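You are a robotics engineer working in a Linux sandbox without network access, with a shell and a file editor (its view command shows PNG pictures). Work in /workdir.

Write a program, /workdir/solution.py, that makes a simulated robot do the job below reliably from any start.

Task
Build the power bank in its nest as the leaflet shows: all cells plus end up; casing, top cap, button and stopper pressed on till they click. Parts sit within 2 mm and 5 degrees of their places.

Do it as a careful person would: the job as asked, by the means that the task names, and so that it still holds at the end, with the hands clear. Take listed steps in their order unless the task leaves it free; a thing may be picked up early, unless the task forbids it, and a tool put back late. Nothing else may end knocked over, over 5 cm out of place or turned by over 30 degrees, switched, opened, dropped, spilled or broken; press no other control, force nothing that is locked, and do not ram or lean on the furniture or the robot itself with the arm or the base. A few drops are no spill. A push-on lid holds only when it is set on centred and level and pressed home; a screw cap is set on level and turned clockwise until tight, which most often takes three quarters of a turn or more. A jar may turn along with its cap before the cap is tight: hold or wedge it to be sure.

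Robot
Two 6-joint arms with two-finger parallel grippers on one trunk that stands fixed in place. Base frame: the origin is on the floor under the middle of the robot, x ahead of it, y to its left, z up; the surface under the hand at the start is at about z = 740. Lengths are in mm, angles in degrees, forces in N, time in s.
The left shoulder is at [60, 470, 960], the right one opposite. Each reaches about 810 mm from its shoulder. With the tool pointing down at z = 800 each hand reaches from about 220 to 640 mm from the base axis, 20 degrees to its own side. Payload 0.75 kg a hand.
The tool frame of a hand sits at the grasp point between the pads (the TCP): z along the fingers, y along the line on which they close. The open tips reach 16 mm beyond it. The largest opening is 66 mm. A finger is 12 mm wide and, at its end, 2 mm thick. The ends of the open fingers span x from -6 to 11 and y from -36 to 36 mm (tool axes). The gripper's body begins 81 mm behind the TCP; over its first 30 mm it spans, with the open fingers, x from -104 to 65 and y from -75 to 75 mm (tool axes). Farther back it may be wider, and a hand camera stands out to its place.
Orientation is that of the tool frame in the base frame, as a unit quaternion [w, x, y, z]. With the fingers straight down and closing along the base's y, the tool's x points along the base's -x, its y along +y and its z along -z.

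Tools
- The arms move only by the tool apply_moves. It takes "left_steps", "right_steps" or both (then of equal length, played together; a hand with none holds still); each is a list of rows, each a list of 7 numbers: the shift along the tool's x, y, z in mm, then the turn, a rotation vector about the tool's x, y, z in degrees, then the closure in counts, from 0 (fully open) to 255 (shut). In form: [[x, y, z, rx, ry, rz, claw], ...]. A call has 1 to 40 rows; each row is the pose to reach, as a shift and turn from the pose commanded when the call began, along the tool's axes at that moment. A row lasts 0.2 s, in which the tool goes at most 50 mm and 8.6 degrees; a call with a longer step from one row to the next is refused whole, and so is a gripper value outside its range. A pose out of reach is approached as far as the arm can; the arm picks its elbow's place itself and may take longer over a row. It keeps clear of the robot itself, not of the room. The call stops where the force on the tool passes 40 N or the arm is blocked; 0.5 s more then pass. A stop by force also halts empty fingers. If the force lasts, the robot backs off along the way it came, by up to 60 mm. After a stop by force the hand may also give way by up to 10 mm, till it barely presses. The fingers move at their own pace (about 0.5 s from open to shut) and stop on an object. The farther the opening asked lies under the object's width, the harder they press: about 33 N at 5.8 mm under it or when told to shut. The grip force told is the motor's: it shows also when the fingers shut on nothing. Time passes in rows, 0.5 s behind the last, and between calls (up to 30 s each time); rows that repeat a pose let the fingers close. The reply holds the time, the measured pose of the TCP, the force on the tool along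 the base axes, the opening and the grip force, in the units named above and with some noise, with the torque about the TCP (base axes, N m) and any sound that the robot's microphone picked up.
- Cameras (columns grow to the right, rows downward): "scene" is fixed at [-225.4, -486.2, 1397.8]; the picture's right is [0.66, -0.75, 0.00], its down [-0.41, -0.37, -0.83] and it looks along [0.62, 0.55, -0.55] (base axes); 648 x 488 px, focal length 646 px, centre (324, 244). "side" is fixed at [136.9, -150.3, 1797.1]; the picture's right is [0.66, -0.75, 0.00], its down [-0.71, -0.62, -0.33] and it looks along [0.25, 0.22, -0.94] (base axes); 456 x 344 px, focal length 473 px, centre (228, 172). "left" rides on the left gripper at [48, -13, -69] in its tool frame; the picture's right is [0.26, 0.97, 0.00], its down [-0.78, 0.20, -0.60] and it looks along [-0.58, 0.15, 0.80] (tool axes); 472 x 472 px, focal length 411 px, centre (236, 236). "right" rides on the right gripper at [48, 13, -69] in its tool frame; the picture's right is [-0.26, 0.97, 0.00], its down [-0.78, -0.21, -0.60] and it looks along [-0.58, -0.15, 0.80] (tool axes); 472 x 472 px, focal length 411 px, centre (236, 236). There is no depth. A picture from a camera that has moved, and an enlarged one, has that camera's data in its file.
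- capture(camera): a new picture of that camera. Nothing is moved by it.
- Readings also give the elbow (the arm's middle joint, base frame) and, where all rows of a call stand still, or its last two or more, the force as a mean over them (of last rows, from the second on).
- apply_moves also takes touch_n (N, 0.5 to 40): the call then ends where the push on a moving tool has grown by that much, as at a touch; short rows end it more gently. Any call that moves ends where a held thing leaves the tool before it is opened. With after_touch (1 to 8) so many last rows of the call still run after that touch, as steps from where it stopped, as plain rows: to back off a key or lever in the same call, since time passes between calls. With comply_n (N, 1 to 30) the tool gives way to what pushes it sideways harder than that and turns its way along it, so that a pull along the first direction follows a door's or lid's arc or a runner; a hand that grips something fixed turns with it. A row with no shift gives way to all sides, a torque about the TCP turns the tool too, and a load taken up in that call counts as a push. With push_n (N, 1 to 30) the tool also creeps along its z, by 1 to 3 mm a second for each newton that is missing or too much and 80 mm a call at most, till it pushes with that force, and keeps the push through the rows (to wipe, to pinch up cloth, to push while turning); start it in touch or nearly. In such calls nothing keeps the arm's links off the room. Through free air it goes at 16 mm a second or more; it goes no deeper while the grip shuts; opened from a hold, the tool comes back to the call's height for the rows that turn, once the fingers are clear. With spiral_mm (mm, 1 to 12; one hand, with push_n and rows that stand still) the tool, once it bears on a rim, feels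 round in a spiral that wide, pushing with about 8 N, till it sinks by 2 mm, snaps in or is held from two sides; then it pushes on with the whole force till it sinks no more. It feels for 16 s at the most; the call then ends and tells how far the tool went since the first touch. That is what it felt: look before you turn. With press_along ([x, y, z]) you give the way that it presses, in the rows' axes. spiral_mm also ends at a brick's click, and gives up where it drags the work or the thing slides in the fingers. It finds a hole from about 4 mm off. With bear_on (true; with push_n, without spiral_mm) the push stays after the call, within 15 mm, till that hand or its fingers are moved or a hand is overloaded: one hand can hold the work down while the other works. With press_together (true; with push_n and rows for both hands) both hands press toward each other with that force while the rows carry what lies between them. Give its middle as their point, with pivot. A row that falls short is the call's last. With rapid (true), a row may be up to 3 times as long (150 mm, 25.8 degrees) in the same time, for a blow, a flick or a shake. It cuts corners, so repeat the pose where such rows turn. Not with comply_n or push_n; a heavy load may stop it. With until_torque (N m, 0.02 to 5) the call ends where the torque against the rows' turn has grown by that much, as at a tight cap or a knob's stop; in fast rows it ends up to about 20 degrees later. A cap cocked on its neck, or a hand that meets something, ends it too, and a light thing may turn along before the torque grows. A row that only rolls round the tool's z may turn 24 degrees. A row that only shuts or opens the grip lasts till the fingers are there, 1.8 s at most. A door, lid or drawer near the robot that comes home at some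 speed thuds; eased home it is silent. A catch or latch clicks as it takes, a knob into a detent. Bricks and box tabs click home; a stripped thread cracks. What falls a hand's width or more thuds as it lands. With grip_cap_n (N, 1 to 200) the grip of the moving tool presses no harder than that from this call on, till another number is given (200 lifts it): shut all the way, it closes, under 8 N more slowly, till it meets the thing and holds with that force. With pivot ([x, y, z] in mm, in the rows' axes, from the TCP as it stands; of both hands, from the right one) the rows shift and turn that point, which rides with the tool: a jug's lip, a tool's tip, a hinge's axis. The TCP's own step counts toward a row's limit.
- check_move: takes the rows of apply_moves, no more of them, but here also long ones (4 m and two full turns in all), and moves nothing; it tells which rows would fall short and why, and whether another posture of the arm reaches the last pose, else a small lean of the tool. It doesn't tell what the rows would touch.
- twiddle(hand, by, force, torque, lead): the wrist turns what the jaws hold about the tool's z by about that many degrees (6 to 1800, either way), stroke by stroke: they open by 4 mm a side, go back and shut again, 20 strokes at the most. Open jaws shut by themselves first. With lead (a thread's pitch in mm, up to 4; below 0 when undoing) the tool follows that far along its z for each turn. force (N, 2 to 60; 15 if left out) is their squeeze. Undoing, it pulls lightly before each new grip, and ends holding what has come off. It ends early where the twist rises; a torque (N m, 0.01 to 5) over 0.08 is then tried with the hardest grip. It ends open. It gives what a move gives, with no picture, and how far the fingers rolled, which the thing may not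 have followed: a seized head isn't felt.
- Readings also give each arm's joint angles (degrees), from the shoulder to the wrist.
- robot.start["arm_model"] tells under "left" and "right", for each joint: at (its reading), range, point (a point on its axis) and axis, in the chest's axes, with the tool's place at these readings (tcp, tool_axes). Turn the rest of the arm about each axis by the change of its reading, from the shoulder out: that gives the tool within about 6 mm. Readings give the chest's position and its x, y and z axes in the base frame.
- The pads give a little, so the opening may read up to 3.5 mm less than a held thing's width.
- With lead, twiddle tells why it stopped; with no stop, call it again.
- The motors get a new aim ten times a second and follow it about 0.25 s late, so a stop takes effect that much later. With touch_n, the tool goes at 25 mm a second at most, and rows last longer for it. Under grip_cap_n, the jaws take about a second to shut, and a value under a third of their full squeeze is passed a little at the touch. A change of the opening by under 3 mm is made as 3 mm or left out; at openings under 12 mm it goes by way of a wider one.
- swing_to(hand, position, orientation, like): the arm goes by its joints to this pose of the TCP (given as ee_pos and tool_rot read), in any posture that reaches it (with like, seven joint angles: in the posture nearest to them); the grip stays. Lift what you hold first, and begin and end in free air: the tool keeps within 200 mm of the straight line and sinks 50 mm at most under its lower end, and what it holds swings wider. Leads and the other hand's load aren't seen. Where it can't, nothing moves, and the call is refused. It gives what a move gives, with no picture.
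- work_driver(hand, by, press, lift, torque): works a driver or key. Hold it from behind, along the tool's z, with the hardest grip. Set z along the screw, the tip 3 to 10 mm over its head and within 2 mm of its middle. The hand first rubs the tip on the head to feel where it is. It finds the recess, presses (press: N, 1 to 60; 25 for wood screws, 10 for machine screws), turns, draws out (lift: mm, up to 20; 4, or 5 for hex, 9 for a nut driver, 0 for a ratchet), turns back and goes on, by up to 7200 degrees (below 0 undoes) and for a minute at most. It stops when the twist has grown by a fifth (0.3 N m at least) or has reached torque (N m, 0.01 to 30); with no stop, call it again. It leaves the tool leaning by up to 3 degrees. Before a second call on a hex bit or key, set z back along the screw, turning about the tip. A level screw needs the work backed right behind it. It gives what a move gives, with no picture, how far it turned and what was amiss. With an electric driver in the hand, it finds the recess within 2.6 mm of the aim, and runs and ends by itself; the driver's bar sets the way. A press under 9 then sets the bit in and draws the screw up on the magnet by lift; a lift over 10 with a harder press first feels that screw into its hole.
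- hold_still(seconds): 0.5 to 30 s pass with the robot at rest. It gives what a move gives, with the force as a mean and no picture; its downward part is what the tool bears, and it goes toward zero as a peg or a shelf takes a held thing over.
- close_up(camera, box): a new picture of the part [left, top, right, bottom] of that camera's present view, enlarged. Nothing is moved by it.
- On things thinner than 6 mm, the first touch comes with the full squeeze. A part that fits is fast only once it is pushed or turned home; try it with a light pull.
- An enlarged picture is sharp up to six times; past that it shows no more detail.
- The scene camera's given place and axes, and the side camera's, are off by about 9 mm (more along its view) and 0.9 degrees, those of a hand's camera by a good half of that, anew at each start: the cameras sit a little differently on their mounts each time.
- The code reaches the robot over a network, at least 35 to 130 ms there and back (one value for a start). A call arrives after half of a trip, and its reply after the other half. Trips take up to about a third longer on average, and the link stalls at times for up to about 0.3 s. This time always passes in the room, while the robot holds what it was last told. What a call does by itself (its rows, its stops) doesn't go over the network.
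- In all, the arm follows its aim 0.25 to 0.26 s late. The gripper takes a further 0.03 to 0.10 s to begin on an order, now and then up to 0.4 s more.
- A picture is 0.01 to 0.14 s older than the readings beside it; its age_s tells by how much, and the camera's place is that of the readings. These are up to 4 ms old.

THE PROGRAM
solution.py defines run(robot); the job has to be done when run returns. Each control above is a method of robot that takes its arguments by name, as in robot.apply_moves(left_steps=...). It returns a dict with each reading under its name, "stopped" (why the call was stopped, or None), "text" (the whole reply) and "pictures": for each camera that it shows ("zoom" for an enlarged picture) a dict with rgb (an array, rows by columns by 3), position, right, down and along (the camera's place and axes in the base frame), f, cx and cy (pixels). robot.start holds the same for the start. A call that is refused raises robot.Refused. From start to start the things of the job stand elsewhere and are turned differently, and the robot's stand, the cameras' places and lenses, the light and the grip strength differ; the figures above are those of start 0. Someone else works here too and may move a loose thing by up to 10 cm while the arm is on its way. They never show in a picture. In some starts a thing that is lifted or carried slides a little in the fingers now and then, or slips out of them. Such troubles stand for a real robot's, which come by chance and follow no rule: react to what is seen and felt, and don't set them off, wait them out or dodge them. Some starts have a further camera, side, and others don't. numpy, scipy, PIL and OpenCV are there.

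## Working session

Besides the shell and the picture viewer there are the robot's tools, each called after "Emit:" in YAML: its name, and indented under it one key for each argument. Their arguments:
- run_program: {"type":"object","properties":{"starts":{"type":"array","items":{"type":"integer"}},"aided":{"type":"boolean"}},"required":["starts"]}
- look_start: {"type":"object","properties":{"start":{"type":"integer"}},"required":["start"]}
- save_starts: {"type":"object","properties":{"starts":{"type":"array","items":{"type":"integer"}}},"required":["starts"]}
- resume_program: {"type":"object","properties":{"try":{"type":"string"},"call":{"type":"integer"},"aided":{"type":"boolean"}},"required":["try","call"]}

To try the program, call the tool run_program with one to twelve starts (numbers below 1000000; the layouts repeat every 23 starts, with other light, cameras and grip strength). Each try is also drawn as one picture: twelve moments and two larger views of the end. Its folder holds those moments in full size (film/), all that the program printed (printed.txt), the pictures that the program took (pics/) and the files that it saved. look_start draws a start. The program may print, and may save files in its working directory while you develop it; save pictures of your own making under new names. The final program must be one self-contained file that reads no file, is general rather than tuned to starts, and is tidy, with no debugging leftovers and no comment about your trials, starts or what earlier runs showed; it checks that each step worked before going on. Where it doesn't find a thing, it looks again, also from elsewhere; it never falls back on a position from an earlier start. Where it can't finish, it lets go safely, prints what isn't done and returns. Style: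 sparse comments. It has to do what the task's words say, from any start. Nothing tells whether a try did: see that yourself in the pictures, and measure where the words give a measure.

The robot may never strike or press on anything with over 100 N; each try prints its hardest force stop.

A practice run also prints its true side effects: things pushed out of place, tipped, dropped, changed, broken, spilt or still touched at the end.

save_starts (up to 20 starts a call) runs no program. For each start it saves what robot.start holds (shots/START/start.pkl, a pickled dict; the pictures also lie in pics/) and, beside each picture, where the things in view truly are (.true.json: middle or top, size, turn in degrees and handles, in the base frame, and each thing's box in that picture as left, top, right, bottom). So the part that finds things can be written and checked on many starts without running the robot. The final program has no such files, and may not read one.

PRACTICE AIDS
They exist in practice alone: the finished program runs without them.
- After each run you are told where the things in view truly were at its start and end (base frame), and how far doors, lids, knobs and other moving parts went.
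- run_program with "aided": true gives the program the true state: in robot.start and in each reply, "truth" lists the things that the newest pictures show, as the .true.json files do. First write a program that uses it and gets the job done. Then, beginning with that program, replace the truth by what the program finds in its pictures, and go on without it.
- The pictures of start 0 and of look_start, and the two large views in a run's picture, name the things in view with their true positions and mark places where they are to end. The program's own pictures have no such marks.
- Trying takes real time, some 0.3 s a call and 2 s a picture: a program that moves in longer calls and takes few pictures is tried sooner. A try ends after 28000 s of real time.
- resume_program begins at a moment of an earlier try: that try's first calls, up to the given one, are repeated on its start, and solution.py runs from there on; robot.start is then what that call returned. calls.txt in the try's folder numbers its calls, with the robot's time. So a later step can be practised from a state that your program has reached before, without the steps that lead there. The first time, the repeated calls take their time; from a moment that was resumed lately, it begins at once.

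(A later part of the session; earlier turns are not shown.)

```bash
cd /workdir; cat src/a_head.py src/b_mesh.py src/c_parts.py
```

```text
"""Builds the power bank in its nest with two arms, guided by the hand cameras.

Lengths are in mm, angles in degrees unless named otherwise; poses are 4x4 matrices.
"""
import functools
import itertools
import re

import cv2
import numpy as np
from scipy.spatial.transform import Rotation

cv2.setNumThreads(1)

TABLE = 740.0
EX, EY, EZ = np.eye(3)
DOWN = np.diag([-1.0, 1.0, -1.0])


class Trouble(Exception):
    """A step that did not work out."""


# ---------------------------------------------------------------- geometry

def norm(v):
    return np.linalg.norm(v, axis=-1)


def unit(v):
    v = np.asarray(v, float)
    return v / np.maximum(norm(v), 1e-12)[..., None]


def rot(v):
    return Rotation.from_rotvec(np.array(v, float), degrees=True).as_matrix()


def rotvec(R):
    return Rotation.from_matrix(R).as_rotvec(degrees=True)


def about(axis, degrees):
    a = np.radians(degrees)
    i, j = (axis + 1) % 3, (axis + 2) % 3
    R = np.zeros(np.shape(a) + (3, 3))
    R[..., axis, axis] = 1
    R[..., i, i] = R[..., j, j] = np.cos(a)
    R[..., j, i], R[..., i, j] = np.sin(a), -np.sin(a)
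    return R


def angle(a, b):
    return np.degrees(np.arccos(np.clip(np.sum(unit(a) * unit(b), -1), -1, 1)))


def turn_onto(a, b):
    """The smallest rotation that takes direction a to direction b."""
    axis = np.cross(a, b)
    if norm(axis) < 1e-9:
        axis = np.cross(a, EX if abs(unit(a)[0]) < 0.9 else EY)
    return rot(unit(axis) * angle(a, b))


def pose(p=(0, 0, 0), R=np.eye(3)):
    p, R = np.asarray(p, float), np.asarray(R, float)
    T = np.zeros(np.broadcast_shapes(p.shape[:-1], R.shape[:-2]) + (4, 4))
    T[..., :3, :3], T[..., :3, 3], T[..., 3, 3] = R, p, 1
    return T


def inv(T):
    Rt = np.swapaxes(T[..., :3, :3], -1, -2)
    return pose(-(Rt @ T[..., :3, 3:])[..., 0], Rt)


def apply(T, X):
    return np.asarray(X, float) @ np.swapaxes(T[..., :3, :3], -1, -2) + (T[:3, 3] if T.ndim == 2 else T[..., None, :3, 3])


def shifted(T, d):
    return pose(T[..., :3, 3] + np.asarray(d, float), T[..., :3, :3])


def nudged(T, d):
    """T shifted by d[:3] and turned about its own origin by d[3:], both in base axes."""
    return pose(T[:3, 3] + d[:3], rot(d[3:]) @ T[:3, :3])


def gap(A, B):
    """The nudge that takes B to A."""
    return np.r_[A[:3, 3] - B[:3, 3], rotvec(A[:3, :3] @ B[:3, :3].T)]


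def spread(shift, turn, axes=np.eye(3)):
    """Covariance of a nudge from its standard deviations along the given axes."""
    C = np.zeros((6, 6))
    C[:3, :3] = axes @ np.diag(np.square(shift) * np.ones(3)) @ axes.T
    C[3:, 3:] = axes @ np.diag(np.square(turn) * np.ones(3)) @ axes.T
    return C


# ---------------------------------------------------------------- shapes

PAINT = {
    'black': (45, 45, 48), 'hole': (30, 30, 31), 'base': (55, 57, 64), 'white': (175, 175, 165),
    'silver': (170, 172, 175), 'grey': (118, 122, 126), 'ink': (60, 62, 66), 'table': (85, 122, 148),
    'green': (30, 115, 55), 'pcb': (34, 96, 58), 'yellow': (170, 128, 22), 'orange': (180, 88, 30),
    'red': (155, 42, 38), 'blue': (30, 58, 122), 'purple': (92, 42, 128), 'finger': (30, 30, 31),
}
TONES = np.array(list(PAINT.values()), float)


def outline(length, width, z, radius=0.0, x=0.0, y=0.0, steps=4):
    """A level loop: a rectangle, its corners rounded if a radius is given."""
    points = []
    for k, (sx, sy) in enumerate(((1, 1), (-1, 1), (-1, -1), (1, -1))):
        for a in np.radians(90 * k + (np.linspace(0, 90, steps + 1) if radius else np.zeros(1))):
            points.append((x + sx * (length / 2 - radius) + radius * np.cos(a),
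                           y + sy * (width / 2 - radius) + radius * np.sin(a), z))
    return np.array(points)


def circle(diameter, z, x=0.0, y=0.0, n=24):
    a = np.arange(n) * 2 * np.pi / n
    return np.c_[x + diameter / 2 * np.cos(a), y + diameter / 2 * np.sin(a), np.full(n, z)]


def square_round(x0, x1, width, z, x, n=24):
    """A rectangle as a loop that pairs point for point with a circle about x."""
    d = circle(2, 0, n=n)[:, :2]
    d /= np.abs(d).max(1, keepdims=True)
    return np.c_[x + d[:, 0] * np.where(d[:, 0] > 0, x1 - x, x - x0), d[:, 1] * width / 2, np.full(n, z)]


def patch(loop, paint):
    return [(loop[0], loop[i], loop[i + 1], paint) for i in range(1, len(loop) - 1)]


def loft(loops, paint, ends=True):
    """Skin over loops that run up the outside and down the inside; paint is one name or one per band."""
    paints = [paint] * (len(loops) + 1) if isinstance(paint, str) else paint
    faces = patch(loops[0][::-1], paints[0]) + patch(loops[-1], paints[-1]) if ends else []
    for a, b, colour in zip(loops, loops[1:], paints[1:]):
        for i in range(len(a)):
            faces += [(a[i - 1], a[i], b[i], colour), (a[i - 1], b[i], b[i - 1], colour)]
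    return faces


def block(length, width, z0, z1, paint, x=0.0, y=0.0, radius=0.0):
    return loft([outline(length, width, z, radius, x, y) for z in (z0, z1)], paint)


def moved(faces, T):
    return [(*apply(T, f[:3]), f[3]) for f in faces]


class Mesh:
    """Painted triangles and the edges between them that can show in a picture."""

    def __init__(self, faces):
        tri = np.array([f[:3] for f in faces])
        normal = np.cross(tri[:, 1] - tri[:, 0], tri[:, 2] - tri[:, 0])
        keep = norm(normal) > 1e-9
        self.tri, self.normal = tri[keep], unit(normal[keep])
        self.paint = np.array([list(PAINT).index(f[3]) for f in faces])[keep]
        self.lo, self.hi = self.tri.min((0, 1)), self.tri.max((0, 1))
        keys = [[tuple(v) for v in t] for t in np.round(self.tri, 3).tolist()]
        sides = {}
        for i, t in enumerate(keys):
            for k in range(3):
                sides.setdefault(tuple(sorted((t[k - 1], t[k]))), []).append((i, k))
        edges = []
        for users in sides.values():
            (i, k), j = users[0], users[-1][0]
            cos = self.normal[i] @ self.normal[j]
            alike = i != j and self.paint[i] == self.paint[j]
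            if not (alike and cos > 0.9999):
                edges.append((i, j, k, not (alike and cos > 0.85)))
        i, j, k, sharp = np.array(edges).T
        self.ends = np.stack([self.tri[i, k - 1], self.tri[i, k]], 1)
        self.beside, self.sharp = np.c_[i, j], sharp > 0


    def skin(self):
        """Points all over the surface, close enough to leave no gap in a height map."""
        points = []
        for tri in self.tri:
            a, b, c = np.roll(tri, -np.argmin(norm(np.roll(tri, -1, 0) - np.roll(tri, -2, 0))), 0)
            s = np.linspace(0, 1, int(max(norm(b - a), norm(c - a)) / 1.2) + 2)[:, None, None]
            t = np.linspace(0, 1, int(norm(c - b) / 1.2) + 2)[:, None]
            points.append((a + s * (b - a + t * (c - b))).reshape(-1, 3))
        points = np.concatenate(points)
        return points[np.unique(np.floor(points / 0.9) @ (1, 2 ** 12, 2 ** 24), return_index=True)[1]]

# ---------------------------------------------------------------- the parts
# Each part's origin is the middle of its underside, with x along its length.

CORNERS = list(itertools.product((-1, 1), repeat=2))
PITCH = 20.45


def nest_shape():
    faces = block(155.5, 63.5, -10, -4, 'base', radius=5) + block(117.4, 38.8, -4, 0, 'white')
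    for sx, sy in CORNERS:
        faces += loft([circle(7.1, z, sx * 71, sy * 25, 16) for z in (-4, -3.3)], 'silver')
        faces += block(17.1, 3, 0, 8.7, 'white', sx * 50.15, sy * 17.9) + block(3, 15.4, 0, 8.7, 'white', sx * 57.2, sy * 8.7)
    for sx, paint in ((1, 'green'), (-1, 'yellow')):
        faces += patch(outline(44.3, 8.3, -3.9, 0, sx * 30, -25.9), paint)
    return faces


def bottom_shape():
    return loft([outline(*loop) for loop in (
        (109, 27.6, 0, 3), (110, 28.6, 0.5, 3.5), (110, 28.6, 3.5, 3.5), (106.8, 25, 3.5, 1.5), (106.8, 25, 11, 1.5),
        (104.4, 22.6, 11, 0.1), (104.4, 22.6, 3, 0.1))], 'black')


def green_shape():
    faces = block(103.45, 21.66, 0, 2, 'pcb')
    for k in range(-2, 3):
        faces += loft([circle(12.9, z, k * PITCH) for z in (2, 2.6)], 'silver')
    return faces


def bored(length, width, height, bore, paint):
    faces = loft([outline(length, width, z) for z in (0, height)], paint, ends=False)
    for k in range(-2, 3):
        x = k * PITCH
        x0, x1 = -length / 2 if k == -2 else x - PITCH / 2, length / 2 if k == 2 else x + PITCH / 2
        faces += loft([square_round(x0, x1, width, height, x), circle(bore, height, x), circle(bore, 0, x),
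                       square_round(x0, x1, width, 0, x)], paint, ends=False)
    return faces


def cell_shape():
    body = loft([circle(d, z, n=32) for d, z in ((15, 0), (18, 1.5), (18, 62.9), (15, 64.4))], 'purple')
    return body + patch(circle(14.95, 64.45), 'white') + loft([circle(7.9, z) for z in (64.4, 65)], 'silver')


def orange_shape():
    faces = bored(103.2, 21.7, 8.85, 19.6, 'orange')
    faces += loft([outline(*loop) for loop in ((103.2, 21.7, 8.85), (103.2, 21.7, 10.25), (96.9, 11.6, 10.25),
                                               (96.9, 11.6, 8.85), (103.2, 21.7, 8.85))], 'orange', ends=False)
    for sx, sy in CORNERS:
        faces += block(7.5, 1.1, 10.25, 15, 'orange', sx * 47.85, sy * 10.3)
        faces += block(1.1, 7.2, 10.25, 15, 'orange', sx * 51.05, sy * 7.25)
    return faces


def board_shape():
    return (block(99.6, 18.3, 0, 1.3, 'blue') + block(13.8, 6.35, 1.3, 10.7, 'silver', -28)
            + patch(outline(12, 4.55, 10.75, 0, -28), 'hole') + block(9, 3.8, 1.3, 10.6, 'silver', -2, radius=1.85)
            + block(10, 10, 1.3, 6.2, 'ink', 13, radius=2) + block(6, 6, 1.3, 5, 'silver', 32)
            + loft([circle(3.5, z, 32, n=12) for z in (5, 11)], 'hole'))


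def casing_shape():
    loops = [outline(110, 28.4, z, 2, steps=2) for z in (0, 82)] + [outline(107.85, 26.25, z, 0.9, steps=2) for z in (82, 0)]
    return loft(loops + loops[:1], 'grey', ends=False)


def top_shape():
    faces = loft([outline(*loop) for loop in ((106.9, 24.9, 0, 1.5), (106.9, 24.9, 5.2, 1.5), (110.5, 29, 5.2, 3.5),
                                              (110.5, 29, 9.5, 3.5), (109.5, 28, 10, 3))], 'black')
    for x, length, width, radius in ((-28, 14.7, 7.4, 1), (32, 8.75, 8.75, 1), (-2, 10.8, 5.1, 2.5)):
        faces += loft([outline(length, width, 10.05, radius, x),
                       outline(length - 2.8, width - 2.8, 10.05, max(radius - 1.4, 0.05), x)], 'silver', ends=False)
    for x in (9, 13, 17, 21):
        faces += patch(circle(2, 10.05, x, n=8), 'silver')
    return faces


def button_shape():
    return loft([circle(d, z) for d, z in ((3.2, 0), (5.75, 1.3), (5.75, 4.85), (11.8, 4.85), (12.8, 5.35), (12.8, 11.5),
                                           (11.8, 12))], 'green')


def stopper_shape():
    return (loft([outline(9.2, 1.7, 0), outline(11.8, 4.3, 1.3), outline(11.8, 4.3, 5.2)], 'yellow')
            + loft([outline(*loop) for loop in ((16.1, 9.1, 5.2, 2.5), (17.1, 10.1, 5.7, 3), (17.1, 10.1, 11.5, 3),
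                                                (16.1, 9.1, 12, 2.5))], 'yellow'))


def cell_mat_shape():
    faces = block(205, 290, 0, 6, 'white', radius=6)
    for k in range(-2, 3):
        faces += loft([outline(size, size, z, 0, 40 * k, 122) for size, z in ((26, 6), (26, 20), (21, 20), (21, 6))], 'white')
    return faces + block(20, 13, 6, 11, 'white', -35, -114) + block(13, 13, 6, 11, 'white', 35, -114)


def leaflet_shape():
    return loft([outline(440, 193, 0, 0, 0, 86.5), outline(440, 10, 265, 0, 0, 130)], 'white')


# Cuts through a finger in the tool frame: z, the span in x, and its inner and outer face from the pad.
FINGER_SECTIONS = np.array([(-57, -17, 24, 6, 25), (-50, -25, 32, 5.6, 25), (-40, -24, 32, 4.8, 24.5),
                            (-33, -21, 27, 4.2, 23), (-27, -18.5, 21, 3.7, 21), (16, -2.3, 7.8, 0, 1.2)])


def finger_shape(side):
    return loft([outline(x1 - x0, outer - inner, z, 0, (x0 + x1) / 2, side * (outer + inner) / 2)
                 for z, x0, x1, inner, outer in FINGER_SECTIONS], 'finger')


SHAPES = {name: Mesh(faces) for name, faces in {
    'nest': nest_shape(), 'bottom cap': bottom_shape(), 'green plate': green_shape(),
    'black holder': bored(103.4, 21.7, 12, 20, 'black'), 'cell': cell_shape(), 'orange holder': orange_shape(),
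    'red plate': block(99.35, 18, 0, 2, 'red') + patch(outline(90, 5.3, 2.1), 'silver'), 'board': board_shape(),
    'casing': casing_shape(), 'top cap': top_shape(), 'stopper': stopper_shape(), 'button': button_shape(),
    'cell mat': cell_mat_shape(), 'narrow mat': block(150, 290, 0, 6, 'white', radius=6), 'leaflet': leaflet_shape(),
    'box': block(154, 110, 0, 95, 'white', 0, 45), 'riser': block(84, 8, -7, -0.5, 'white'),
}.items()}
FINGERS = {side: Mesh(finger_shape(side)) for side in (-1, 1)}

UPRIGHT, OVER, ON_SIDE = np.eye(3), about(0, 180), about(0, 90)
HALF_TURN = about(2, 180)


class Kind:
    """A kind of part: its colour, the ways it can lie (with how likely each is), and what turns leave it the same."""

    def __init__(self, colour, rests=(), twins=(HALF_TURN,), count=1, is_round=False):
        self.colour, self.rests, self.count, self.is_round = colour, [(UPRIGHT, 1.0), *rests], count, is_round
        self.twins = [UPRIGHT, *twins]


KINDS = {
    'bottom cap': Kind('black'), 'green plate': Kind('green'), 'black holder': Kind('black'),
    'cell': Kind('purple', [(OVER, 0.9), (ON_SIDE, 1.0), (about(0, 45), 0.9)], (), 5, True),
    'orange holder': Kind('orange'), 'red plate': Kind('red'), 'board': Kind('blue', twins=()),
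    'casing': Kind('grey', [(ON_SIDE, 1.0)], (HALF_TURN, OVER, OVER @ HALF_TURN)), 'top cap': Kind('black', twins=()),
    'stopper': Kind('yellow', [(OVER, 1.0), (ON_SIDE, 0.95), (about(0, 62), 0.95)]),
    'button': Kind('green', [(OVER, 1.0), (ON_SIDE, 0.95), (about(0, 55), 0.95)], (), 1, True),
}
```

```bash
cd /workdir; cat src/d_vision.py src/e_kin.py src/f_arm.py src/g_calib.py
```

```text
# ---------------------------------------------------------------- fitting shapes to pictures

class View:
    """A picture with its camera's pose T (axes: right, down, along)."""

    def __init__(self, picture):
        self.rgb = np.asarray(picture['rgb'])[..., :3]
        self.f, self.centre = picture['f'], np.array([picture['cx'], picture['cy']], float)
        axes = np.c_[picture['right'], picture['down'], picture['along']]
        self.T = pose(picture['position'], Rotation.from_matrix(axes).as_matrix())
        self.size = np.array(self.rgb.shape[1::-1])
        self.soft = cv2.GaussianBlur(self.rgb.astype(np.float32), (0, 0), 0.7)

    def pixels(self, Xc):
        return self.centre + self.f * Xc[..., :2] / np.maximum(Xc[..., 2:], 1e-3)

    def project(self, X):
        return self.pixels(apply(inv(self.T), X))

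    def rays(self, u):
        d = (np.asarray(u, float) - self.centre) / self.f
        return np.concatenate([d, np.ones(d.shape[:-1] + (1,))], -1)

    def on_plane(self, u, z):
        d = self.rays(u) @ self.T[:3, :3].T
        return self.T[:3, 3] + d * ((z - self.T[2, 3]) / np.minimum(d[..., 2], -1e-3))[..., None]

    def inside(self, u, margin=0):
        return np.all((u >= margin) & (u <= self.size - margin), -1)

    def sample(self, u):
        u = (u - 0.5).astype(np.float32)
        return cv2.remap(self.soft, u[..., 0], u[..., 1], cv2.INTER_LINEAR, borderMode=cv2.BORDER_REPLICATE)


def cast(view, bodies, u):
    """For each pixel the depth, body number and colour of the first (mesh, pose) hit."""
    depth, owner, colour = np.full(len(u), np.inf), np.full(len(u), -1), np.zeros((len(u), 3))
    rays, x, y = view.rays(u), u[:, 0].astype(np.float32), u[:, 1].astype(np.float32)
    for number, (mesh, T) in enumerate(bodies):
        M = inv(view.T) @ T
        corners = apply(M, list(itertools.product(*zip(mesh.lo, mesh.hi))))
        if corners[:, 2].max() < 5:
            continue
        near = np.arange(len(u))
        if corners[:, 2].min() > 5:
            box = view.pixels(corners)
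            near = np.flatnonzero(np.all((u >= box.min(0)) & (u <= box.max(0)), 1))
            if not len(near):
                continue
        tri, normal = apply(M, mesh.tri), mesh.normal @ M[:3, :3].T
        offset = np.sum(normal * tri[:, 0], 1)
        front = np.flatnonzero((offset < 0) & (tri[:, :, 2].max(1) > 5))
        tri = tri[front]
        px = view.pixels(tri).astype(np.float32)
        lo, hi = px.min(1), px.max(1)
        cut = tri[:, :, 2].min(1) < 5
        lo[cut], hi[cut] = -1e6, 1e6
        xs, ys = x[near, None], y[near, None]
        p, t = np.nonzero((xs >= lo[:, 0]) & (xs <= hi[:, 0]) & (ys >= lo[:, 1]) & (ys <= hi[:, 1]))
        p = near[p]
        walls = np.cross(tri, np.roll(tri, -1, 1))
        hit = np.all(np.einsum('nkj,nj->nk', walls[t], rays[p]) <= 0, 1)
        p, t = p[hit], front[t[hit]]
        z = offset[t] / np.minimum(np.sum(normal[t] * rays[p], 1), -1e-9)
        order = np.argsort(-z)
        order = order[z[order] < depth[p[order]]]
        p, t = p[order], t[order]
        depth[p], owner[p] = z[order], number
        colour[p] = TONES[mesh.paint[t]] * (0.55 + 0.45 * np.clip(mesh.normal[t] @ T[2, :3], -0.3, 1))[:, None]
    return depth, owner, colour


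def tone(colour):
    return np.log(np.asarray(colour) + 10.0)


def visible_edges(view, bodies, others, count):
    """About count points on the edges of the bodies that should show, with the step in tone across each."""
    pieces = []
    for mesh, T in bodies:
        eye = apply(inv(T), view.T[:3, 3])
        facing = (np.sum(mesh.normal * (eye - mesh.tri[:, 0]), 1) > 0)[mesh.beside]
        pieces.append(apply(T, mesh.ends[np.where(mesh.sharp, facing.any(1), facing.sum(1) == 1)]))
    ends = np.concatenate(pieces)
    cam = apply(inv(view.T), ends)
    length = norm(np.diff(view.pixels(cam), axis=1)[:, 0])
    length = np.where(cam[:, :, 2].min(1) > 10, np.minimum(length, 1000), 0)
    total = np.cumsum(length)
    pitch = np.clip(total[-1] / count / 2, 2.5, 14)
    s = np.arange(pitch / 2, total[-1], pitch)
    index = np.searchsorted(total, s)
    t = ((total[index] - s) / length[index])[:, None]
    a, b = cam[index, 0], cam[index, 1]
    Xc = a + t * (b - a)
    u = view.pixels(Xc)
    along = unit(view.pixels(b) - view.pixels(a))
    seen = view.inside(u, 4)
    Xc, u, n = Xc[seen], u[seen], along[seen, ::-1] * (1, -1)
    hits = cast(view, bodies + others, np.r_[u - 1.2 * n, u + 1.2 * n])
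    depth, owner, colour = (h.reshape(2, len(u), *h.shape[1:]) for h in hits)
    slack = 1.0 + 6 * Xc[:, 2] / view.f
    own = (owner >= 0) & (owner < len(bodies)) & (np.abs(depth - Xc[:, 2]) < slack)
    keep = own.any(0) & (depth > Xc[:, 2] - slack).all(0)
    # What lies beyond an outline may be the table or something white.
    steps = np.stack([np.diff(tone(np.where(owner[..., None] < 0, PAINT[ground], colour)), axis=0)[0]
                      for ground in ('table', 'white')], 1)
    keep &= norm(steps).max(1) > 0.22
    return apply(view.T, Xc[keep]), u[keep], n[keep], steps[keep]


def hue(step):
    return step - step.mean(-1, keepdims=True)


def likeness(change, steps, noise, least=0.0):
    size, expected = norm(change)[..., None], norm(steps)[:, None]
    cos = (change @ np.swapaxes(unit(steps), 1, 2)) / (size + 1e-6)
    strength = np.clip(size / np.clip(0.6 * expected, 3 * noise, 10 * noise), 0, 1) * (size > noise) * (expected > least)
    return (np.clip((cos - 0.45) / 0.4, 0, 1) * strength).max(-1)


def edge_candidates(view, u, n, steps, reach, most=4):
    """Offsets along n at which the picture shows a step like the expected one, and how well it does."""
    t = np.arange(-reach - 2, reach + 3)
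    line = u[:, None] + t[None, :, None] * n[:, None]
    side = (n[:, ::-1] * (1.5, -1.5))[:, None]
    c = (view.sample(line) + view.sample(line + side) + view.sample(line - side)) / 3
    slope = norm(c[:, 2:] - c[:, :-2])
    left, mid, right = slope[:, :-2], slope[:, 1:-1], slope[:, 2:]
    logs = tone(c)
    change = logs[:, 4:] - logs[:, :-4]
    score = np.maximum(likeness(change, steps, 0.07), likeness(hue(change), hue(steps), 0.05, 0.17))
    score *= (mid >= left) & (mid > right) & (mid > 2.0) & view.inside(line[:, 2:-2], 2)
    offset = t[2:-2] + 0.5 * (left - right) / np.minimum(left - 2 * mid + right, -1e-6)
    best = np.argsort(-score * (1 - 0.3 * (t[2:-2] / reach) ** 2), 1)[:, :most]
    score = np.take_along_axis(score, best, 1)
    return np.where(score > 0, np.take_along_axis(offset, best, 1), 0), score


def edge_jacobian(view, X, n, origin):
    Xc = apply(inv(view.T), X)
    g = np.c_[n, -np.sum(n * Xc[:, :2], 1) / Xc[:, 2]] * (view.f / Xc[:, 2:]) @ view.T[:3, :3].T
    return np.c_[g, np.cross(X - origin, g) * np.pi / 180]


SCATTER = np.random.default_rng(0).normal(size=(800, 6))
EDGE_WEIGHT = 0.5


class Fit:
    """The pose T at which a rigid group of (mesh, pose in the group) best matches the views.

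    cov is the covariance of the guess; others are (mesh, pose) that may hide the group.
    score is the share of expected edge points found, info what the pictures alone tell about T.
    """

    def __init__(self, views, group, guess, cov, others=(), count=300, rounds=4):
        self.T, self.score, self.points, self.info = guess, 0.0, 0, np.zeros((6, 6))
        prior, search = np.linalg.inv(cov), cov
        for _ in range(rounds):
            bodies = [(mesh, self.T @ local) for mesh, local in group]
            rows = []
            for view in views:
                X, u, n, steps = visible_edges(view, bodies, [*others, *view.fingers()], count)
                if len(X):
                    J = edge_jacobian(view, X, n, self.T[:3, 3])
                    sigma = np.percentile(np.sqrt(np.sum(J @ search * J, 1)), 90)
                    reach = int(np.clip(2.5 * sigma + 2, 4, 45))
                    rows.append((J, *edge_candidates(view, u, n, steps, reach), np.full(len(J), reach)))
            if sum(len(r[0]) for r in rows) < 12:
                self.score, self.points = 0.0, 0
                return
            J, offset, score, reach = (np.concatenate(x) for x in zip(*rows))
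            step = self.settle(J, offset, score, reach.max(), search, prior, gap(self.T, guess))
            self.T = nudged(self.T, step)
            motion = np.abs(J @ step).max()
            if motion < 1.0:
                break
            search = np.linalg.inv(prior + J.T @ J / len(J) / min(0.4 * motion + 0.7, 6) ** 2)

    def settle(self, J, offset, score, reach, search, prior, past):
        # Edges of a rare direction, such as a long part's ends, get as much say as all the others.
        leverage = np.sum(J @ np.linalg.inv(J.T @ J + np.linalg.inv(search) * len(J) / 4) * J, 1)
        say = leverage / leverage.sum() / 2 + 0.5 / len(J)
        d = np.zeros((1, 6))
        width = max(reach / 6, 1.2)
        if reach > 5:
            some = np.unique(np.searchsorted(np.cumsum(say), (np.arange(160) + 0.5) / 160))
            t = np.arange(-reach - 1, reach + 2)
            root = np.linalg.cholesky(search).T
            for sigma, scale, kept in ((width, 1.2, 20), (max(width / 2, 1.0), 0.4, 8)):
                table = (score[some, None] * np.exp(-0.5 * ((t[:, None] - offset[some, None]) / sigma) ** 2)).max(-1)
                table[:, [0, -1]] = 0
                tries = np.r_[d, np.resize(d, SCATTER.shape) + SCATTER @ root * scale]
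                at = np.clip(np.rint(tries @ J[some].T).astype(int) + reach + 1, 0, len(t) - 1)
                d = tries[np.argsort(-table[np.arange(len(table)), at].sum(1))[:kept]]
            d = np.r_[d, np.zeros((1, 6))]
        for sigma in np.r_[np.geomspace(max(0.7 * width, 1.3), 0.7, 4 if reach <= 5 else 7), 0.6, 0.6]:
            r = offset - (d @ J.T)[..., None]
            w = score * np.exp(-0.5 * (r / sigma) ** 2)
            found = w.max(-1)
            w *= EDGE_WEIGHT * min(1, 1 / sigma) / (w.sum(-1, keepdims=True) + 0.25)
            H = J.T @ (w.sum(-1)[..., None] * J)
            d = d + np.linalg.solve(H + prior, ((w * r).sum(-1) @ J - (past + d) @ prior)[..., None])[..., 0]
        best = np.argmax(found @ say * min(len(J), 80) - 0.5 * np.sum((past + d) @ prior * (past + d), 1))
        self.score, self.points, self.info = found[best] @ say, len(J), H[best]
        return d[best]


# ---------------------------------------------------------------- arm kinematics

UPPER, UPPER_LEAN, FOREARM, HAND = 305.9, 11.25, 300.0, 199.7
FLANGE = np.array([[0.0, 0, 1], [0, 1, 0], [-1, 0, 0]])
LOWER_LIMIT = np.array([-100.0, -60, 8, -170, 12, -171])
UPPER_LIMIT = np.array([100.0, 68.5, 165, 170, 122, 171])


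def chain(shoulder, q):
    """Tool pose, and a point and the axis of each joint, for joint angles q (..., 6)."""
    q = np.moveaxis(np.asarray(q, float), -1, 0)
    base = about(2, q[0])
    elbow = shoulder + UPPER * (base @ about(1, q[1] + UPPER_LEAN))[..., 2]
    fore = base @ about(1, q[1] + q[2] - 90)
    wrist = elbow + FOREARM * fore[..., 0]
    rolled = fore @ about(0, q[3])
    R = rolled @ about(1, q[4]) @ about(0, q[5]) @ FLANGE
    points = np.stack(np.broadcast_arrays(shoulder, shoulder, elbow, wrist, wrist, wrist), -2)
    axes = np.stack([base[..., 2], base[..., 1], base[..., 1], fore[..., 0], rolled[..., 1], R[..., 2]], -2)
    return pose(wrist + HAND * R[..., 2], R), points, axes


def solve_joints(shoulder, T):
    """Joint angles for tool poses T (..., 4, 4), elbow up; nan where the arm is too short."""
    w = T[..., :3, 3] - HAND * T[..., :3, 2] - shoulder
    r = norm(w)
    with np.errstate(invalid='ignore'):
        lift = np.degrees(np.arccos((UPPER ** 2 + r ** 2 - FOREARM ** 2) / (2 * UPPER * r)))
        bend = np.degrees(np.arccos((r ** 2 - UPPER ** 2 - FOREARM ** 2) / (2 * UPPER * FOREARM)))
    q0 = np.degrees(np.arctan2(w[..., 1], w[..., 0]))
    q1 = np.degrees(np.arccos(w[..., 2] / r)) - lift - UPPER_LEAN
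    q2 = bend + UPPER_LEAN
    M = np.swapaxes(about(2, q0) @ about(1, q1 + q2 - 90), -1, -2) @ T[..., :3, :3] @ FLANGE.T
    wrist = np.degrees([np.arctan2(M[..., 1, 0], -M[..., 2, 0]), np.arccos(np.clip(M[..., 0, 0], -1, 1)),
                        np.arctan2(M[..., 0, 1], M[..., 0, 2])])
    return np.stack([q0, q1, q2, *wrist], -1)



def twists(points, axes, X):
    """Columns: the nudge of a body at X per degree of turn about each axis."""
    return np.swapaxes(np.concatenate([np.cross(axes, X[..., None, :] - points) * np.pi / 180, axes], -1), -1, -2)


ERROR_SIZES = np.repeat((2.0, 5.0, 0.5, 6.0, 0.7), (6, 3, 3, 3, 3))
CLAW_WIDTHS, CLAW_COUNTS = (0, 12.1, 18.9, 27.1, 35, 49.9, 66), (255, 210, 180, 150, 120, 60, 0)
# A joint comes to rest at its aim less SAG, and short of that by SLACK in the direction it went.
SAG = np.array([0.0, -0.45, 0.05, 0.0, -0.1, 0.0])
SLACK = np.array([0.15, 1.2, 0.4, 0.18, 0.3, 0.18])


class Arm:
    """One arm: its readings, its aim, and the errors that lie between the readings and the truth."""

    def __init__(self, name, start):
        self.name, self.side = name, 1 if name == 'left' else -1
        self.shoulder = np.array([60.0, 470.0 * self.side, 960.0])
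        self.error = np.zeros(18)  # joint offsets, nudge of the shoulder, nudge of the camera on its mount
        self.doubt, self.balance = np.diag(ERROR_SIZES ** 2), np.ones(3)
        self.read(start)
        self.aim, self.sag, self.opening, self.load = self.q.copy(), SAG.copy(), self.width, None
        self.mount = inv(chain(self.shoulder, self.q)[0]) @ View(start['pictures'][name]).T

    def read(self, reply):
        if self.name + '_tool_rot' not in reply:
            return
        w, x, y, z = reply[self.name + '_tool_rot']
        told = pose(reply[self.name + '_ee_pos'], Rotation.from_quat([x, y, z, w]).as_matrix())
        q = np.array(reply[self.name + '_joint angles'])[[0, 1, 3, 4, 5, 6]] * np.where([1, 0, 0, 1, 0, 1], -self.side, 1)
        T, points, axes = chain(self.shoulder, q)
        J = twists(points, axes, T[:3, 3])
        weighted = J.T / np.repeat((0.08, 0.05), 3) ** 2
        self.q = q + np.linalg.solve(weighted @ J + np.eye(6) / 0.04 ** 2, weighted @ gap(told, T))
        self.width = reply[self.name + '_grip_width']
        self.force = np.array(reply.get(self.name + '_mean force', reply[self.name + '_contact_force']), float)

    def stand(self):
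        return pose(self.shoulder + self.error[6:9], rot(self.error[9:12]))

    def tool(self, q=None):
        return self.stand() @ chain(np.zeros(3), (self.q if q is None else q) + self.error[:6])[0]

    def lens(self):
        return self.mount @ pose(self.error[12:15], rot(self.error[15:]))

    def joints(self, T):
        return solve_joints(np.zeros(3), inv(self.stand()) @ T) - self.error[:6]

    def sway(self, q, X):
        """How the camera's errors nudge a body at X that is fixed to it: (..., 6, 18)."""
        T, points, axes = chain(np.zeros(3), q + self.error[:6])
        B = self.stand()
        camera = B @ T @ self.lens()
        eye, shift = np.swapaxes(camera[..., :3, :3], -1, -2), np.broadcast_to(np.eye(6, 3), X.shape[:-1] + (6, 3))
        return np.concatenate([twists(apply(B, points), axes @ B[:3, :3].T, X), shift,
                               twists(B[:3, 3], np.broadcast_to(np.eye(3), eye.shape), X),
                               shift @ camera[..., :3, :3], twists(camera[..., None, :3, 3], eye, X)], -1)

    def fingers(self):
        return [(mesh, self.tool() @ pose((0, side * self.width / 2, 0))) for side, mesh in FINGERS.items()]

    def lead(self, path):
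        """Aims that take the joints along the path in spite of their sag and friction."""
        aims, last, ahead = [], self.q, self.aim - self.q
        for q in path:
            step = q - last
            ahead = ahead + (self.sag + SLACK * np.sign(step) - ahead) * np.minimum(np.abs(step) / 0.08, 1)
            aims.append(q + ahead)
            last = q
        return np.array(aims)

    def rows(self, aims):
        D = inv(chain(self.shoulder, self.aim)[0]) @ chain(self.shoulder, aims)[0]
        return np.c_[D[:, :3, 3], rotvec(D[:, :3, :3]), np.full(len(D), np.interp(self.opening, CLAW_WIDTHS, CLAW_COUNTS))]


def subdivided(q0, stops, pace):
    """Joint angles row by row through the stops, at most pace mm (and a sixth as many degrees) a row."""
    path = []
    for q in stops:
        T = chain(np.zeros(3), np.linspace(q0, q, 9))[0]
        D = inv(T[:-1]) @ T[1:]
        size = max(8 * norm(D[:, :3, 3]).max(), 48 * norm(rotvec(D[:, :3, :3])).max(), 5 * np.abs(q - q0).max())
        path += list(np.linspace(q0, q, int(size / pace) + 2)[1:])
        q0 = q


def within_limits(q0, aims):
    """The aims, with more put in where a step is too long for one row."""
    rows = []
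    for q in aims:
        D = inv(chain(np.zeros(3), q0)[0]) @ chain(np.zeros(3), q)[0]
        count = int(max(norm(D[:3, 3]) / 48, norm(rotvec(D[:3, :3])) / 8.3)) + 1
        rows += list(np.linspace(q0, q, count + 1)[1:])
        q0 = q
    return np.array(rows)

# ---------------------------------------------------------------- calibrating the arms

MODEL_ERROR = spread(0.3, 0.1)


class Thing:
    """A rigid thing on the table: its pose, and the covariance of that pose."""

    def __init__(self, kind, T, cov=None):
        self.kind, self.mesh, self.T, self.cov, self.shots = kind, SHAPES[kind], T, cov, []

    def body(self):
        return self.mesh, self.T

    def middle(self):
        return apply(self.T, (self.mesh.lo + self.mesh.hi) / 2)


def both(R):
    return np.kron(np.eye(2), R)


class Sighting:
    """A thing's pose as one shot gave it, in the camera's axes."""

    def __init__(self, shot, thing, fit):
        self.shot, self.thing, self.M = shot, thing, inv(shot.T) @ fit.T
        R = both(shot.T[:3, :3])
        self.weight = R.T @ fit.info @ np.linalg.inv(np.eye(6) + MODEL_ERROR @ fit.info) @ R


def calibrate(arms, sightings, anchors):
    """Finds the arms' errors and the poses of the things seen; anchors maps a thing to its prior (pose, covariance)."""
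    things = list(anchors)
    size = 36 + 6 * len(things)
    for turn in range(6):
        H, g = np.zeros((size, size)), np.zeros(size)
        H[:36, :36] = np.diag(np.tile(ERROR_SIZES, 2) ** -2.0)
        g[:36] = -H[:36, :36] @ np.concatenate([arm.error for arm in arms])
        for k, thing in enumerate(things):
            own = slice(36 + 6 * k, 42 + 6 * k)
            H[own, own] = np.linalg.inv(anchors[thing][1])
            g[own] = H[own, own] @ gap(anchors[thing][0], thing.T)
        for s in sightings:
            s.shot.place()
            seen, R = s.shot.T @ s.M, both(s.shot.T[:3, :3])
            r, W = gap(s.thing.T, seen), R @ s.weight @ R.T
            s.misfit = r @ W @ r
            if turn:
                W = W / (1 + s.misfit / (300 / 3 ** min(turn, 3)))
            J = np.c_[s.shot.arm.sway(s.shot.q, seen[:3, 3]), -np.eye(6)]
            at = np.r_[18 * arms.index(s.shot.arm) + np.arange(18), 36 + 6 * things.index(s.thing) + np.arange(6)]
            H[np.ix_(at, at)] += J.T @ W @ J
            g[at] += J.T @ W @ r
        C = np.linalg.inv(H)
        step = C @ g
        for k, arm in enumerate(arms):
            own = slice(18 * k, 18 * k + 18)
            arm.error, arm.doubt = arm.error + step[own], C[own, own]
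        for k, thing in enumerate(things):
            own = slice(36 + 6 * k, 42 + 6 * k)
            thing.T, thing.cov = nudged(thing.T, step[own]), C[own, own]


def view_doubt(shot, X):
    """Covariance of where a shot puts a thing at X, from what is unknown about its arm."""
    J = shot.arm.sway(shot.q, X)
    return J @ shot.arm.doubt @ J.T + MODEL_ERROR
```

```bash
cd /workdir; cat src/h_find.py
```

```text
# ---------------------------------------------------------------- finding things

HUES = {'red': (-12, 10, 0.5), 'orange': (12, 32, 0.55), 'yellow': (35, 58, 0.5), 'green': (105, 162, 0.4),
        'blue': (213, 240, 0.42), 'purple': (255, 305, 0.3)}
TABLE_TONE = np.array([102.0, 127, 142])
NEST_PAINT = {'black': 'base', 'grey': 'base', 'green': 'green', 'yellow': 'yellow'}


class Shot(View):
    """A hand camera's picture, whose pose follows the arm's calibration."""

    def __init__(self, picture, arm):
        super().__init__(picture)
        self.arm, self.q, self.width, self.masks = arm, arm.q, arm.width, {}
        self.place()
        some = self.soft[::4, ::4]
        h, s, v = cv2.split(cv2.cvtColor(some / 255, cv2.COLOR_RGB2HSV))
        table = (h > 180) & (h < 225) & (s > 0.18) & (s < 0.5) & (v > 0.3)
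        if table.sum() > 300:
            arm.balance = TABLE_TONE / np.median(some[table], 0)
        self.balance = arm.balance.astype(np.float32)

    def place(self):
        self.T = self.arm.tool(self.q) @ self.arm.lens()

    def fingers(self):
        return [(mesh, self.arm.tool(self.q) @ pose((0, side * self.width / 2, 0))) for side, mesh in FINGERS.items()]

    def mask(self, colour):
        if not self.masks:
            rgb = self.soft * self.balance
            h, s, v = cv2.split(cv2.cvtColor(rgb / 255, cv2.COLOR_RGB2HSV))
            found = {name: ((h - lo) % 360 < hi - lo) & (s > least) & (v > 0.12) for name, (lo, hi, least) in HUES.items()}
            logs = np.log((rgb + 2) / (TABLE_TONE + 2).astype(np.float32))
            light, warmth = logs[..., 1], logs[..., 0] - logs[..., 2]
            found['black'] = (light < -0.45) & (((s < 0.25) & (warmth > 0.15)) | (light < -1.3))
            found['grey'] = (light > -0.6) & (light < 0.3) & (s < 0.2) & (warmth > 0.2) & (warmth + 0.3 * light < 0.46)
            found['bright'] = (light > 0) & (s < 0.2) & (warmth > 0.2)
            found['not table'] = (np.abs(warmth) > 0.2) | (light < -0.9)
            self.masks = {name: m.astype(np.uint8) for name, m in found.items()}
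        return self.masks[colour]

    def cover(self, bodies, paint=None, margin=2):
        """Where in the picture the bodies, or their faces of one paint, should show."""
        image = np.zeros(self.size[::-1], np.uint8)
        for mesh, T in bodies:
            tri = apply(inv(self.T) @ T, mesh.tri)
            front = (np.sum(np.cross(tri[:, 1], tri[:, 2]) * tri[:, 0], 1) < 0) & (tri[:, :, 2].min(1) > 3)
            corners = np.rint(self.pixels(tri) - 0.5).astype(np.int32)
            for k in np.argsort(mesh.tri[:, :, 2].mean(1)):
                if front[k]:
                    cv2.fillConvexPoly(image, corners[k], int(paint in (None, list(PAINT)[mesh.paint[k]])))
        return cv2.dilate(image, np.ones((2 * margin + 1,) * 2, np.uint8))

    def clear(self):
        """The pixels that look down at the table past the fingers."""
        u = np.stack(np.meshgrid(*(np.linspace(0, n, 30) for n in self.size)), -1)
        steep = cv2.resize((unit(self.rays(u)) @ -self.T[2, :3]).astype(np.float32), tuple(self.size)) > 0.45
        return steep.astype(np.uint8) * (1 - self.cover(self.fingers(), margin=8))


def nest_guesses(shot):
    """Poses of the nest that would explain a green or yellow stripe in the picture."""
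    for colour, end in (('green', 1), ('yellow', -1)):
        for contour in cv2.findContours(shot.mask(colour), cv2.RETR_EXTERNAL, cv2.CHAIN_APPROX_NONE)[0]:
            if len(contour) < 30:
                continue
            (x, y), sides, turn = cv2.minAreaRect(shot.on_plane(contour[:, 0] + 0.5, TABLE + 6)[:, :2].astype(np.float32))
            if 33 < max(sides) < 56 and 4 < min(sides) < 12.5:
                R = about(2, (turn + 90 * (sides[1] > sides[0])) % 180 - 180)
                yield pose((x, y, TABLE + 10) - R @ (30 * end, -25.9, 0), R)


ALONE = np.eye(4)


def sight_nest(shot, nest=None):
    """The best fit of the nest in one shot, or None."""
    tries = [(T, spread((4, 4, 10), 2.5)) for T in nest_guesses(shot)
             if (norm(gap(T, nest.T)[:2]) < 70 if nest else 300 < T[0, 3] < 750 and abs(T[1, 3]) < 450)]
    if nest:
        tries.append((nest.T, view_doubt(shot, nest.T[:3, 3]) + spread(1, 0.3)))
    fits = [Fit([shot], [(SHAPES['nest'], ALONE)], T, cov, rounds=5) for T, cov in tries]
    return max((fit for fit in fits if fit.score > 0.42 and fit.points > 120), key=lambda fit: fit.score, default=None)


def levelled(T, z):
    return pose((*T[:2, 3], z), about(2, np.degrees(np.arctan2(T[1, 0], T[0, 0]))))


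GRID, ORIGIN, EXTENT = 2.0, np.array([180.0, -640.0]), (370, 650)


def cell_of(X):
    """Row and column of points in the maps of the table."""
    at = np.clip(np.rint((X[..., :2] - ORIGIN) / GRID).astype(int), 0, np.array(EXTENT) - 1)
    return at[..., 0], at[..., 1]


class Evidence:
    """Maps of how much of a colour the shots show at some height over the table."""

    def __init__(self, shots, nest, furniture=()):
        self.shots, self.nest, self.furniture, self.layers, self.maps = shots, nest, furniture, {}, {}

    def at(self, colour, z):
        if colour not in self.layers:
            self.layers[colour] = []
            for shot in self.shots:
                valid, mask = shot.clear, shot.mask(colour)
                if colour == 'grey':
                    mask = mask | shot.mask('bright') * (1 - shot.cover([thing.body() for thing in self.furniture], margin=3))
                if colour in NEST_PAINT:
                    valid = valid * (1 - shot.cover([self.nest.body()], NEST_PAINT[colour]))
                self.layers[colour].append(np.dstack([mask * valid, valid]) * np.uint8(255))
        z = 2 * round(z / 2)
        if (colour, z) not in self.maps:
            plane = np.array([[0, GRID, ORIGIN[0]], [GRID, 0, ORIGIN[1]], [0, 0, z], [0, 0, 1]])
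            total = np.zeros(EXTENT + (2,), np.float32)
            for shot, layer in zip(self.shots, self.layers[colour]):
                K = np.array([[shot.f, 0, shot.centre[0] - 0.5], [0, shot.f, shot.centre[1] - 0.5], [0, 0, 1]])
                total += cv2.warpPerspective(layer, K @ (inv(shot.T) @ plane)[:3], EXTENT[::-1],
                                             flags=cv2.WARP_INVERSE_MAP | cv2.INTER_LINEAR)
            self.maps[colour, z] = total[..., 0] / (total[..., 1] + 40), total[..., 1] / 255
        return self.maps[colour, z]

    def search(self, colour, slices, yaws, allowed, most, least, ring=0.5, holes=1):
        """Peaks (score, x, y, yaw) of how well level slices (z, outline) lie in the colour, with little of it round them."""
        rows, columns = np.nonzero(allowed & (self.at(colour, slices[0][0])[0] > least))
        if not len(rows):
            return []
        half = int(max(norm(points).max() for _, points in slices) / GRID) + 6
        window = np.s_[max(rows.min() - half - 8, 0):rows.max() + half + 8,
                       max(columns.min() - half - 8, 0):columns.max() + half + 8]
        maps = [cv2.morphologyEx(self.at(colour, z)[0][window], cv2.MORPH_CLOSE, np.ones((holes, holes))) for z, _ in slices]
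        scores = []
        for yaw in yaws:
            each = []
            for shown, (_, points) in zip(maps, slices):
                inner = np.zeros((2 * half + 1,) * 2, np.uint8)
                corners = (points @ about(2, yaw)[:2, :2].T)[:, ::-1] / GRID + half
                cv2.fillConvexPoly(inner, np.rint(corners * 16).astype(np.int32), 1, shift=4)
                outer = cv2.dilate(inner, np.ones((7, 7), np.uint8)) - inner
                inner = cv2.erode(inner, np.ones((3, 3), np.uint8)) if inner.sum() > 60 else inner
                kernel = (inner / inner.sum() - ring * outer / outer.sum()).astype(np.float32)
                each.append(cv2.filter2D(shown, -1, kernel))
            scores.append(0.5 * (np.min(each, 0) + np.mean(each, 0)))
        best, which = np.max(scores, 0) * allowed[window], np.argmax(scores, 0)
        peaks = []
        for _ in range(most):
            i, j = np.unravel_index(np.argmax(best), best.shape)
            if best[i, j] < least:
                break
            peaks.append((best[i, j], *(ORIGIN + GRID * np.array([i + window[0].start, j + window[1].start])), yaws[which[i, j]]))
            cv2.circle(best, (int(j), int(i)), max(half - 6, 12) * 2 // 3, 0, -1)
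        return peaks


def region(x0, x1, y0, y1):
    allowed = np.zeros(EXTENT, bool)
    (i0, i1), (j0, j1) = cell_of(np.array([[x0, y0], [x1, y1]]))
    allowed[i0:i1, j0:j1] = True
    return allowed


def find_furniture(evidence):
    """The mats on either side of the nest, and the leaflet and the box behind it."""
    x, y = evidence.nest.T[:2, 3]
    things = []
    for kind, z, length, width, area in (
            ('cell mat', 6, 205, 290, (-140, 40, -340, -140)), ('narrow mat', 6, 150, 290, (-140, 40, 130, 360)),
            ('leaflet', 0, 420, 20, (110, 200, -110, 110)), ('box', 0, 150, 20, (150, 270, -480, -280))):
        slices = [(TABLE + z, outline(length, width, 0)[:, :2])]
        for _, px, py, yaw in evidence.search('not table', slices, np.arange(-114, -65, 1.5),
                                              region(*np.add(area, (x, x, y, y))), 1, 0.3, ring=0.8):
            things.append(Thing(kind, pose((px, py, TABLE), about(2, yaw))))
    return things


def height_map(bodies, floor=TABLE):
    heights = np.full(EXTENT, floor, np.float32)
    for mesh, T in bodies:
        X = apply(T, mesh.skin)
        np.maximum.at(heights, cell_of(X), X[:, 2].astype(np.float32))
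    return heights


def resting(mesh, R, x, y, ground):
    """The pose with rotation R, the middle over (x, y) and the lowest point on the ground."""
    middle = R @ (mesh.lo + mesh.hi) / 2
    return pose((x - middle[0], y - middle[1], ground - (mesh.tri @ R[2]).min()), R)


def apart(kind, A, B):
    """The angle between two rotations of a part, twins counted as the same."""
    if KINDS[kind].is_round:
        return angle(A[:, 2], B[:, 2])
    return min(norm(rotvec(A @ twin @ B.T)) for twin in KINDS[kind].twins)


def centred(mesh):
    return pose((mesh.lo + mesh.hi) / 2)


def best_shots(shots, mesh, T, most):
    """The shots that show most of a body, and that from near."""
    X = apply(T, mesh.skin[::len(mesh.skin) // 40])
    worth = []
    for shot in shots:
        Xc = apply(inv(shot.T), X)
        u = shot.pixels(Xc)
        shown = shot.inside(u, 2) & (Xc[:, 2] > 20)
        share = shot.clear[u[shown, 1].astype(int), u[shown, 0].astype(int)].sum() / len(X)
        worth.append(share ** 2 / Xc[:, 2].mean() if share > 0.25 else 0)
    return [shots[k] for k in np.argsort(worth)[::-1][:most] if worth[k] > 0]


def fit_part(shots, mesh, T, cov, others=(), **options):
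    """A fit about the body's middle, so that doubt about its turn does not move it."""
    M = centred(mesh)
    fit = Fit(shots, [(mesh, inv(M))], T @ M, cov, others, **options)
    fit.T = fit.T @ inv(M)
    return fit


def slices_of(mesh, rest, floor):
    """Level outlines of a resting part: its top face, or two cuts through a tall one."""
    X = apply(resting(mesh, rest, 500, 0, floor), mesh.skin)
    heights = height_map([(mesh, resting(mesh, rest, 500, 0, floor))], 0)
    tall = X[:, 2].max() - floor
    cuts = [(floor + tall * k, tall / 8) for k in (0.3, 0.85)] if tall > 35 else [(np.median(heights[heights > 0]), 99)]
    return [(z, cv2.convexHull((X[np.abs(X[:, 2] - z) < reach, :2] - (500, 0)).astype(np.float32))[:, 0]) for z, reach in cuts]


def find_parts(evidence, kinds, allowed):
    """Candidates (worth, thing) for the kinds of part, the best first."""
    ground = np.minimum(height_map([thing.body() for thing in evidence.furniture]), TABLE + 6)
    hiding = [thing.body() for thing in evidence.furniture if thing.kind in ('nest', 'cell mat')]
    found = []
    for name in kinds:
        kind, mesh = KINDS[name], SHAPES[name]
        is_long, riser = mesh.hi[0] > 45, 7 * (name in ('green plate', 'red plate', 'board'))
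        for rest, likely in kind.rests:
            slices = slices_of(mesh, rest, TABLE + (13 if riser else 2))
            yaws = np.arange(0, 360 if 0.1 < abs(rest[2, 2]) < 0.9 else 180, 30 if max(mesh.hi) < 20 else 7.5)
            if apart(name, rest, about(2, 90) @ rest) < 1:
                yaws = [0]
            for match, x, y, yaw in evidence.search(kind.colour, slices, yaws, allowed, kind.count + 5, 0.3,
                                                    holes=7 if is_long and name != 'casing' else 1):
                R = about(2, yaw) @ rest
                cov = spread((4, 2.5, 3), (7, 3, 3), about(2, yaw)) if is_long else spread(2.5, 7)
                for R in [R, HALF_TURN @ R][:1 + (apart(name, R, HALF_TURN @ R) > 179)]:
                    floor = np.median(ground[cell_of(apply(resting(mesh, R, x, y, 0), mesh.skin[::50]))])
                    T = resting(mesh, R, x, y, floor + max(riser, 1))
                    fit = fit_part(best_shots(evidence.shots, mesh, T, 4), mesh, T, cov, hiding, count=120, rounds=5)
                    found.append((likely * fit.score * match, Thing(name, fit.T)))
                    found[-1][1].note = match, fit.score, fit.points
    return sorted(found, key=lambda f: -f[0])


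def choose_parts(candidates, wanted, present=()):
    """The best candidates that do not take up the same room, as many of each kind as wanted."""
    chosen = []
    for worth, thing in candidates:
        if worth > 0.13 and sum(t.kind == thing.kind for t in chosen) < wanted[thing.kind] and not any(
                KINDS[t.kind].colour == KINDS[thing.kind].colour and overlapping(t, thing) for t in [*chosen, *present]):
            chosen.append(thing)
    return chosen


def overlapping(a, b):
    for one, other in ((a, b), (b, a)):
        X = apply(inv(other.T) @ one.T, one.mesh.skin[::20])
        if np.all((X > other.mesh.lo - (0, 0, 4)) & (X < other.mesh.hi + (0, 0, 4)), 1).mean() > 0.2:
            return True
    return False


def work_area(evidence):
    """Where the parts of this job can lie: on the table, off the leaflet and the next station."""
    x, y = evidence.nest.T[:2, 3]
    other, seen = evidence.at('not table', TABLE)
    table = cv2.morphologyEx(((other < 0.2) & (seen > 0.5)).astype(np.uint8), cv2.MORPH_OPEN, np.ones((5, 5)))
    table *= region(x - 300, x + 400, y - 485, y + 520)
    rows, columns = (np.flatnonzero(table.sum(axis) > 40) for axis in (1, 0))
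    (x0, y0), (x1, y1) = ORIGIN + GRID * np.array([[rows[0], columns[0]], [rows[-1], columns[-1]]])
    behind = height_map([thing.body() for thing in evidence.furniture if thing.kind in ('leaflet', 'box')]) > TABLE + 20
    return region(x0 + 8, x1, y0, y1 - 8) & ~behind
```

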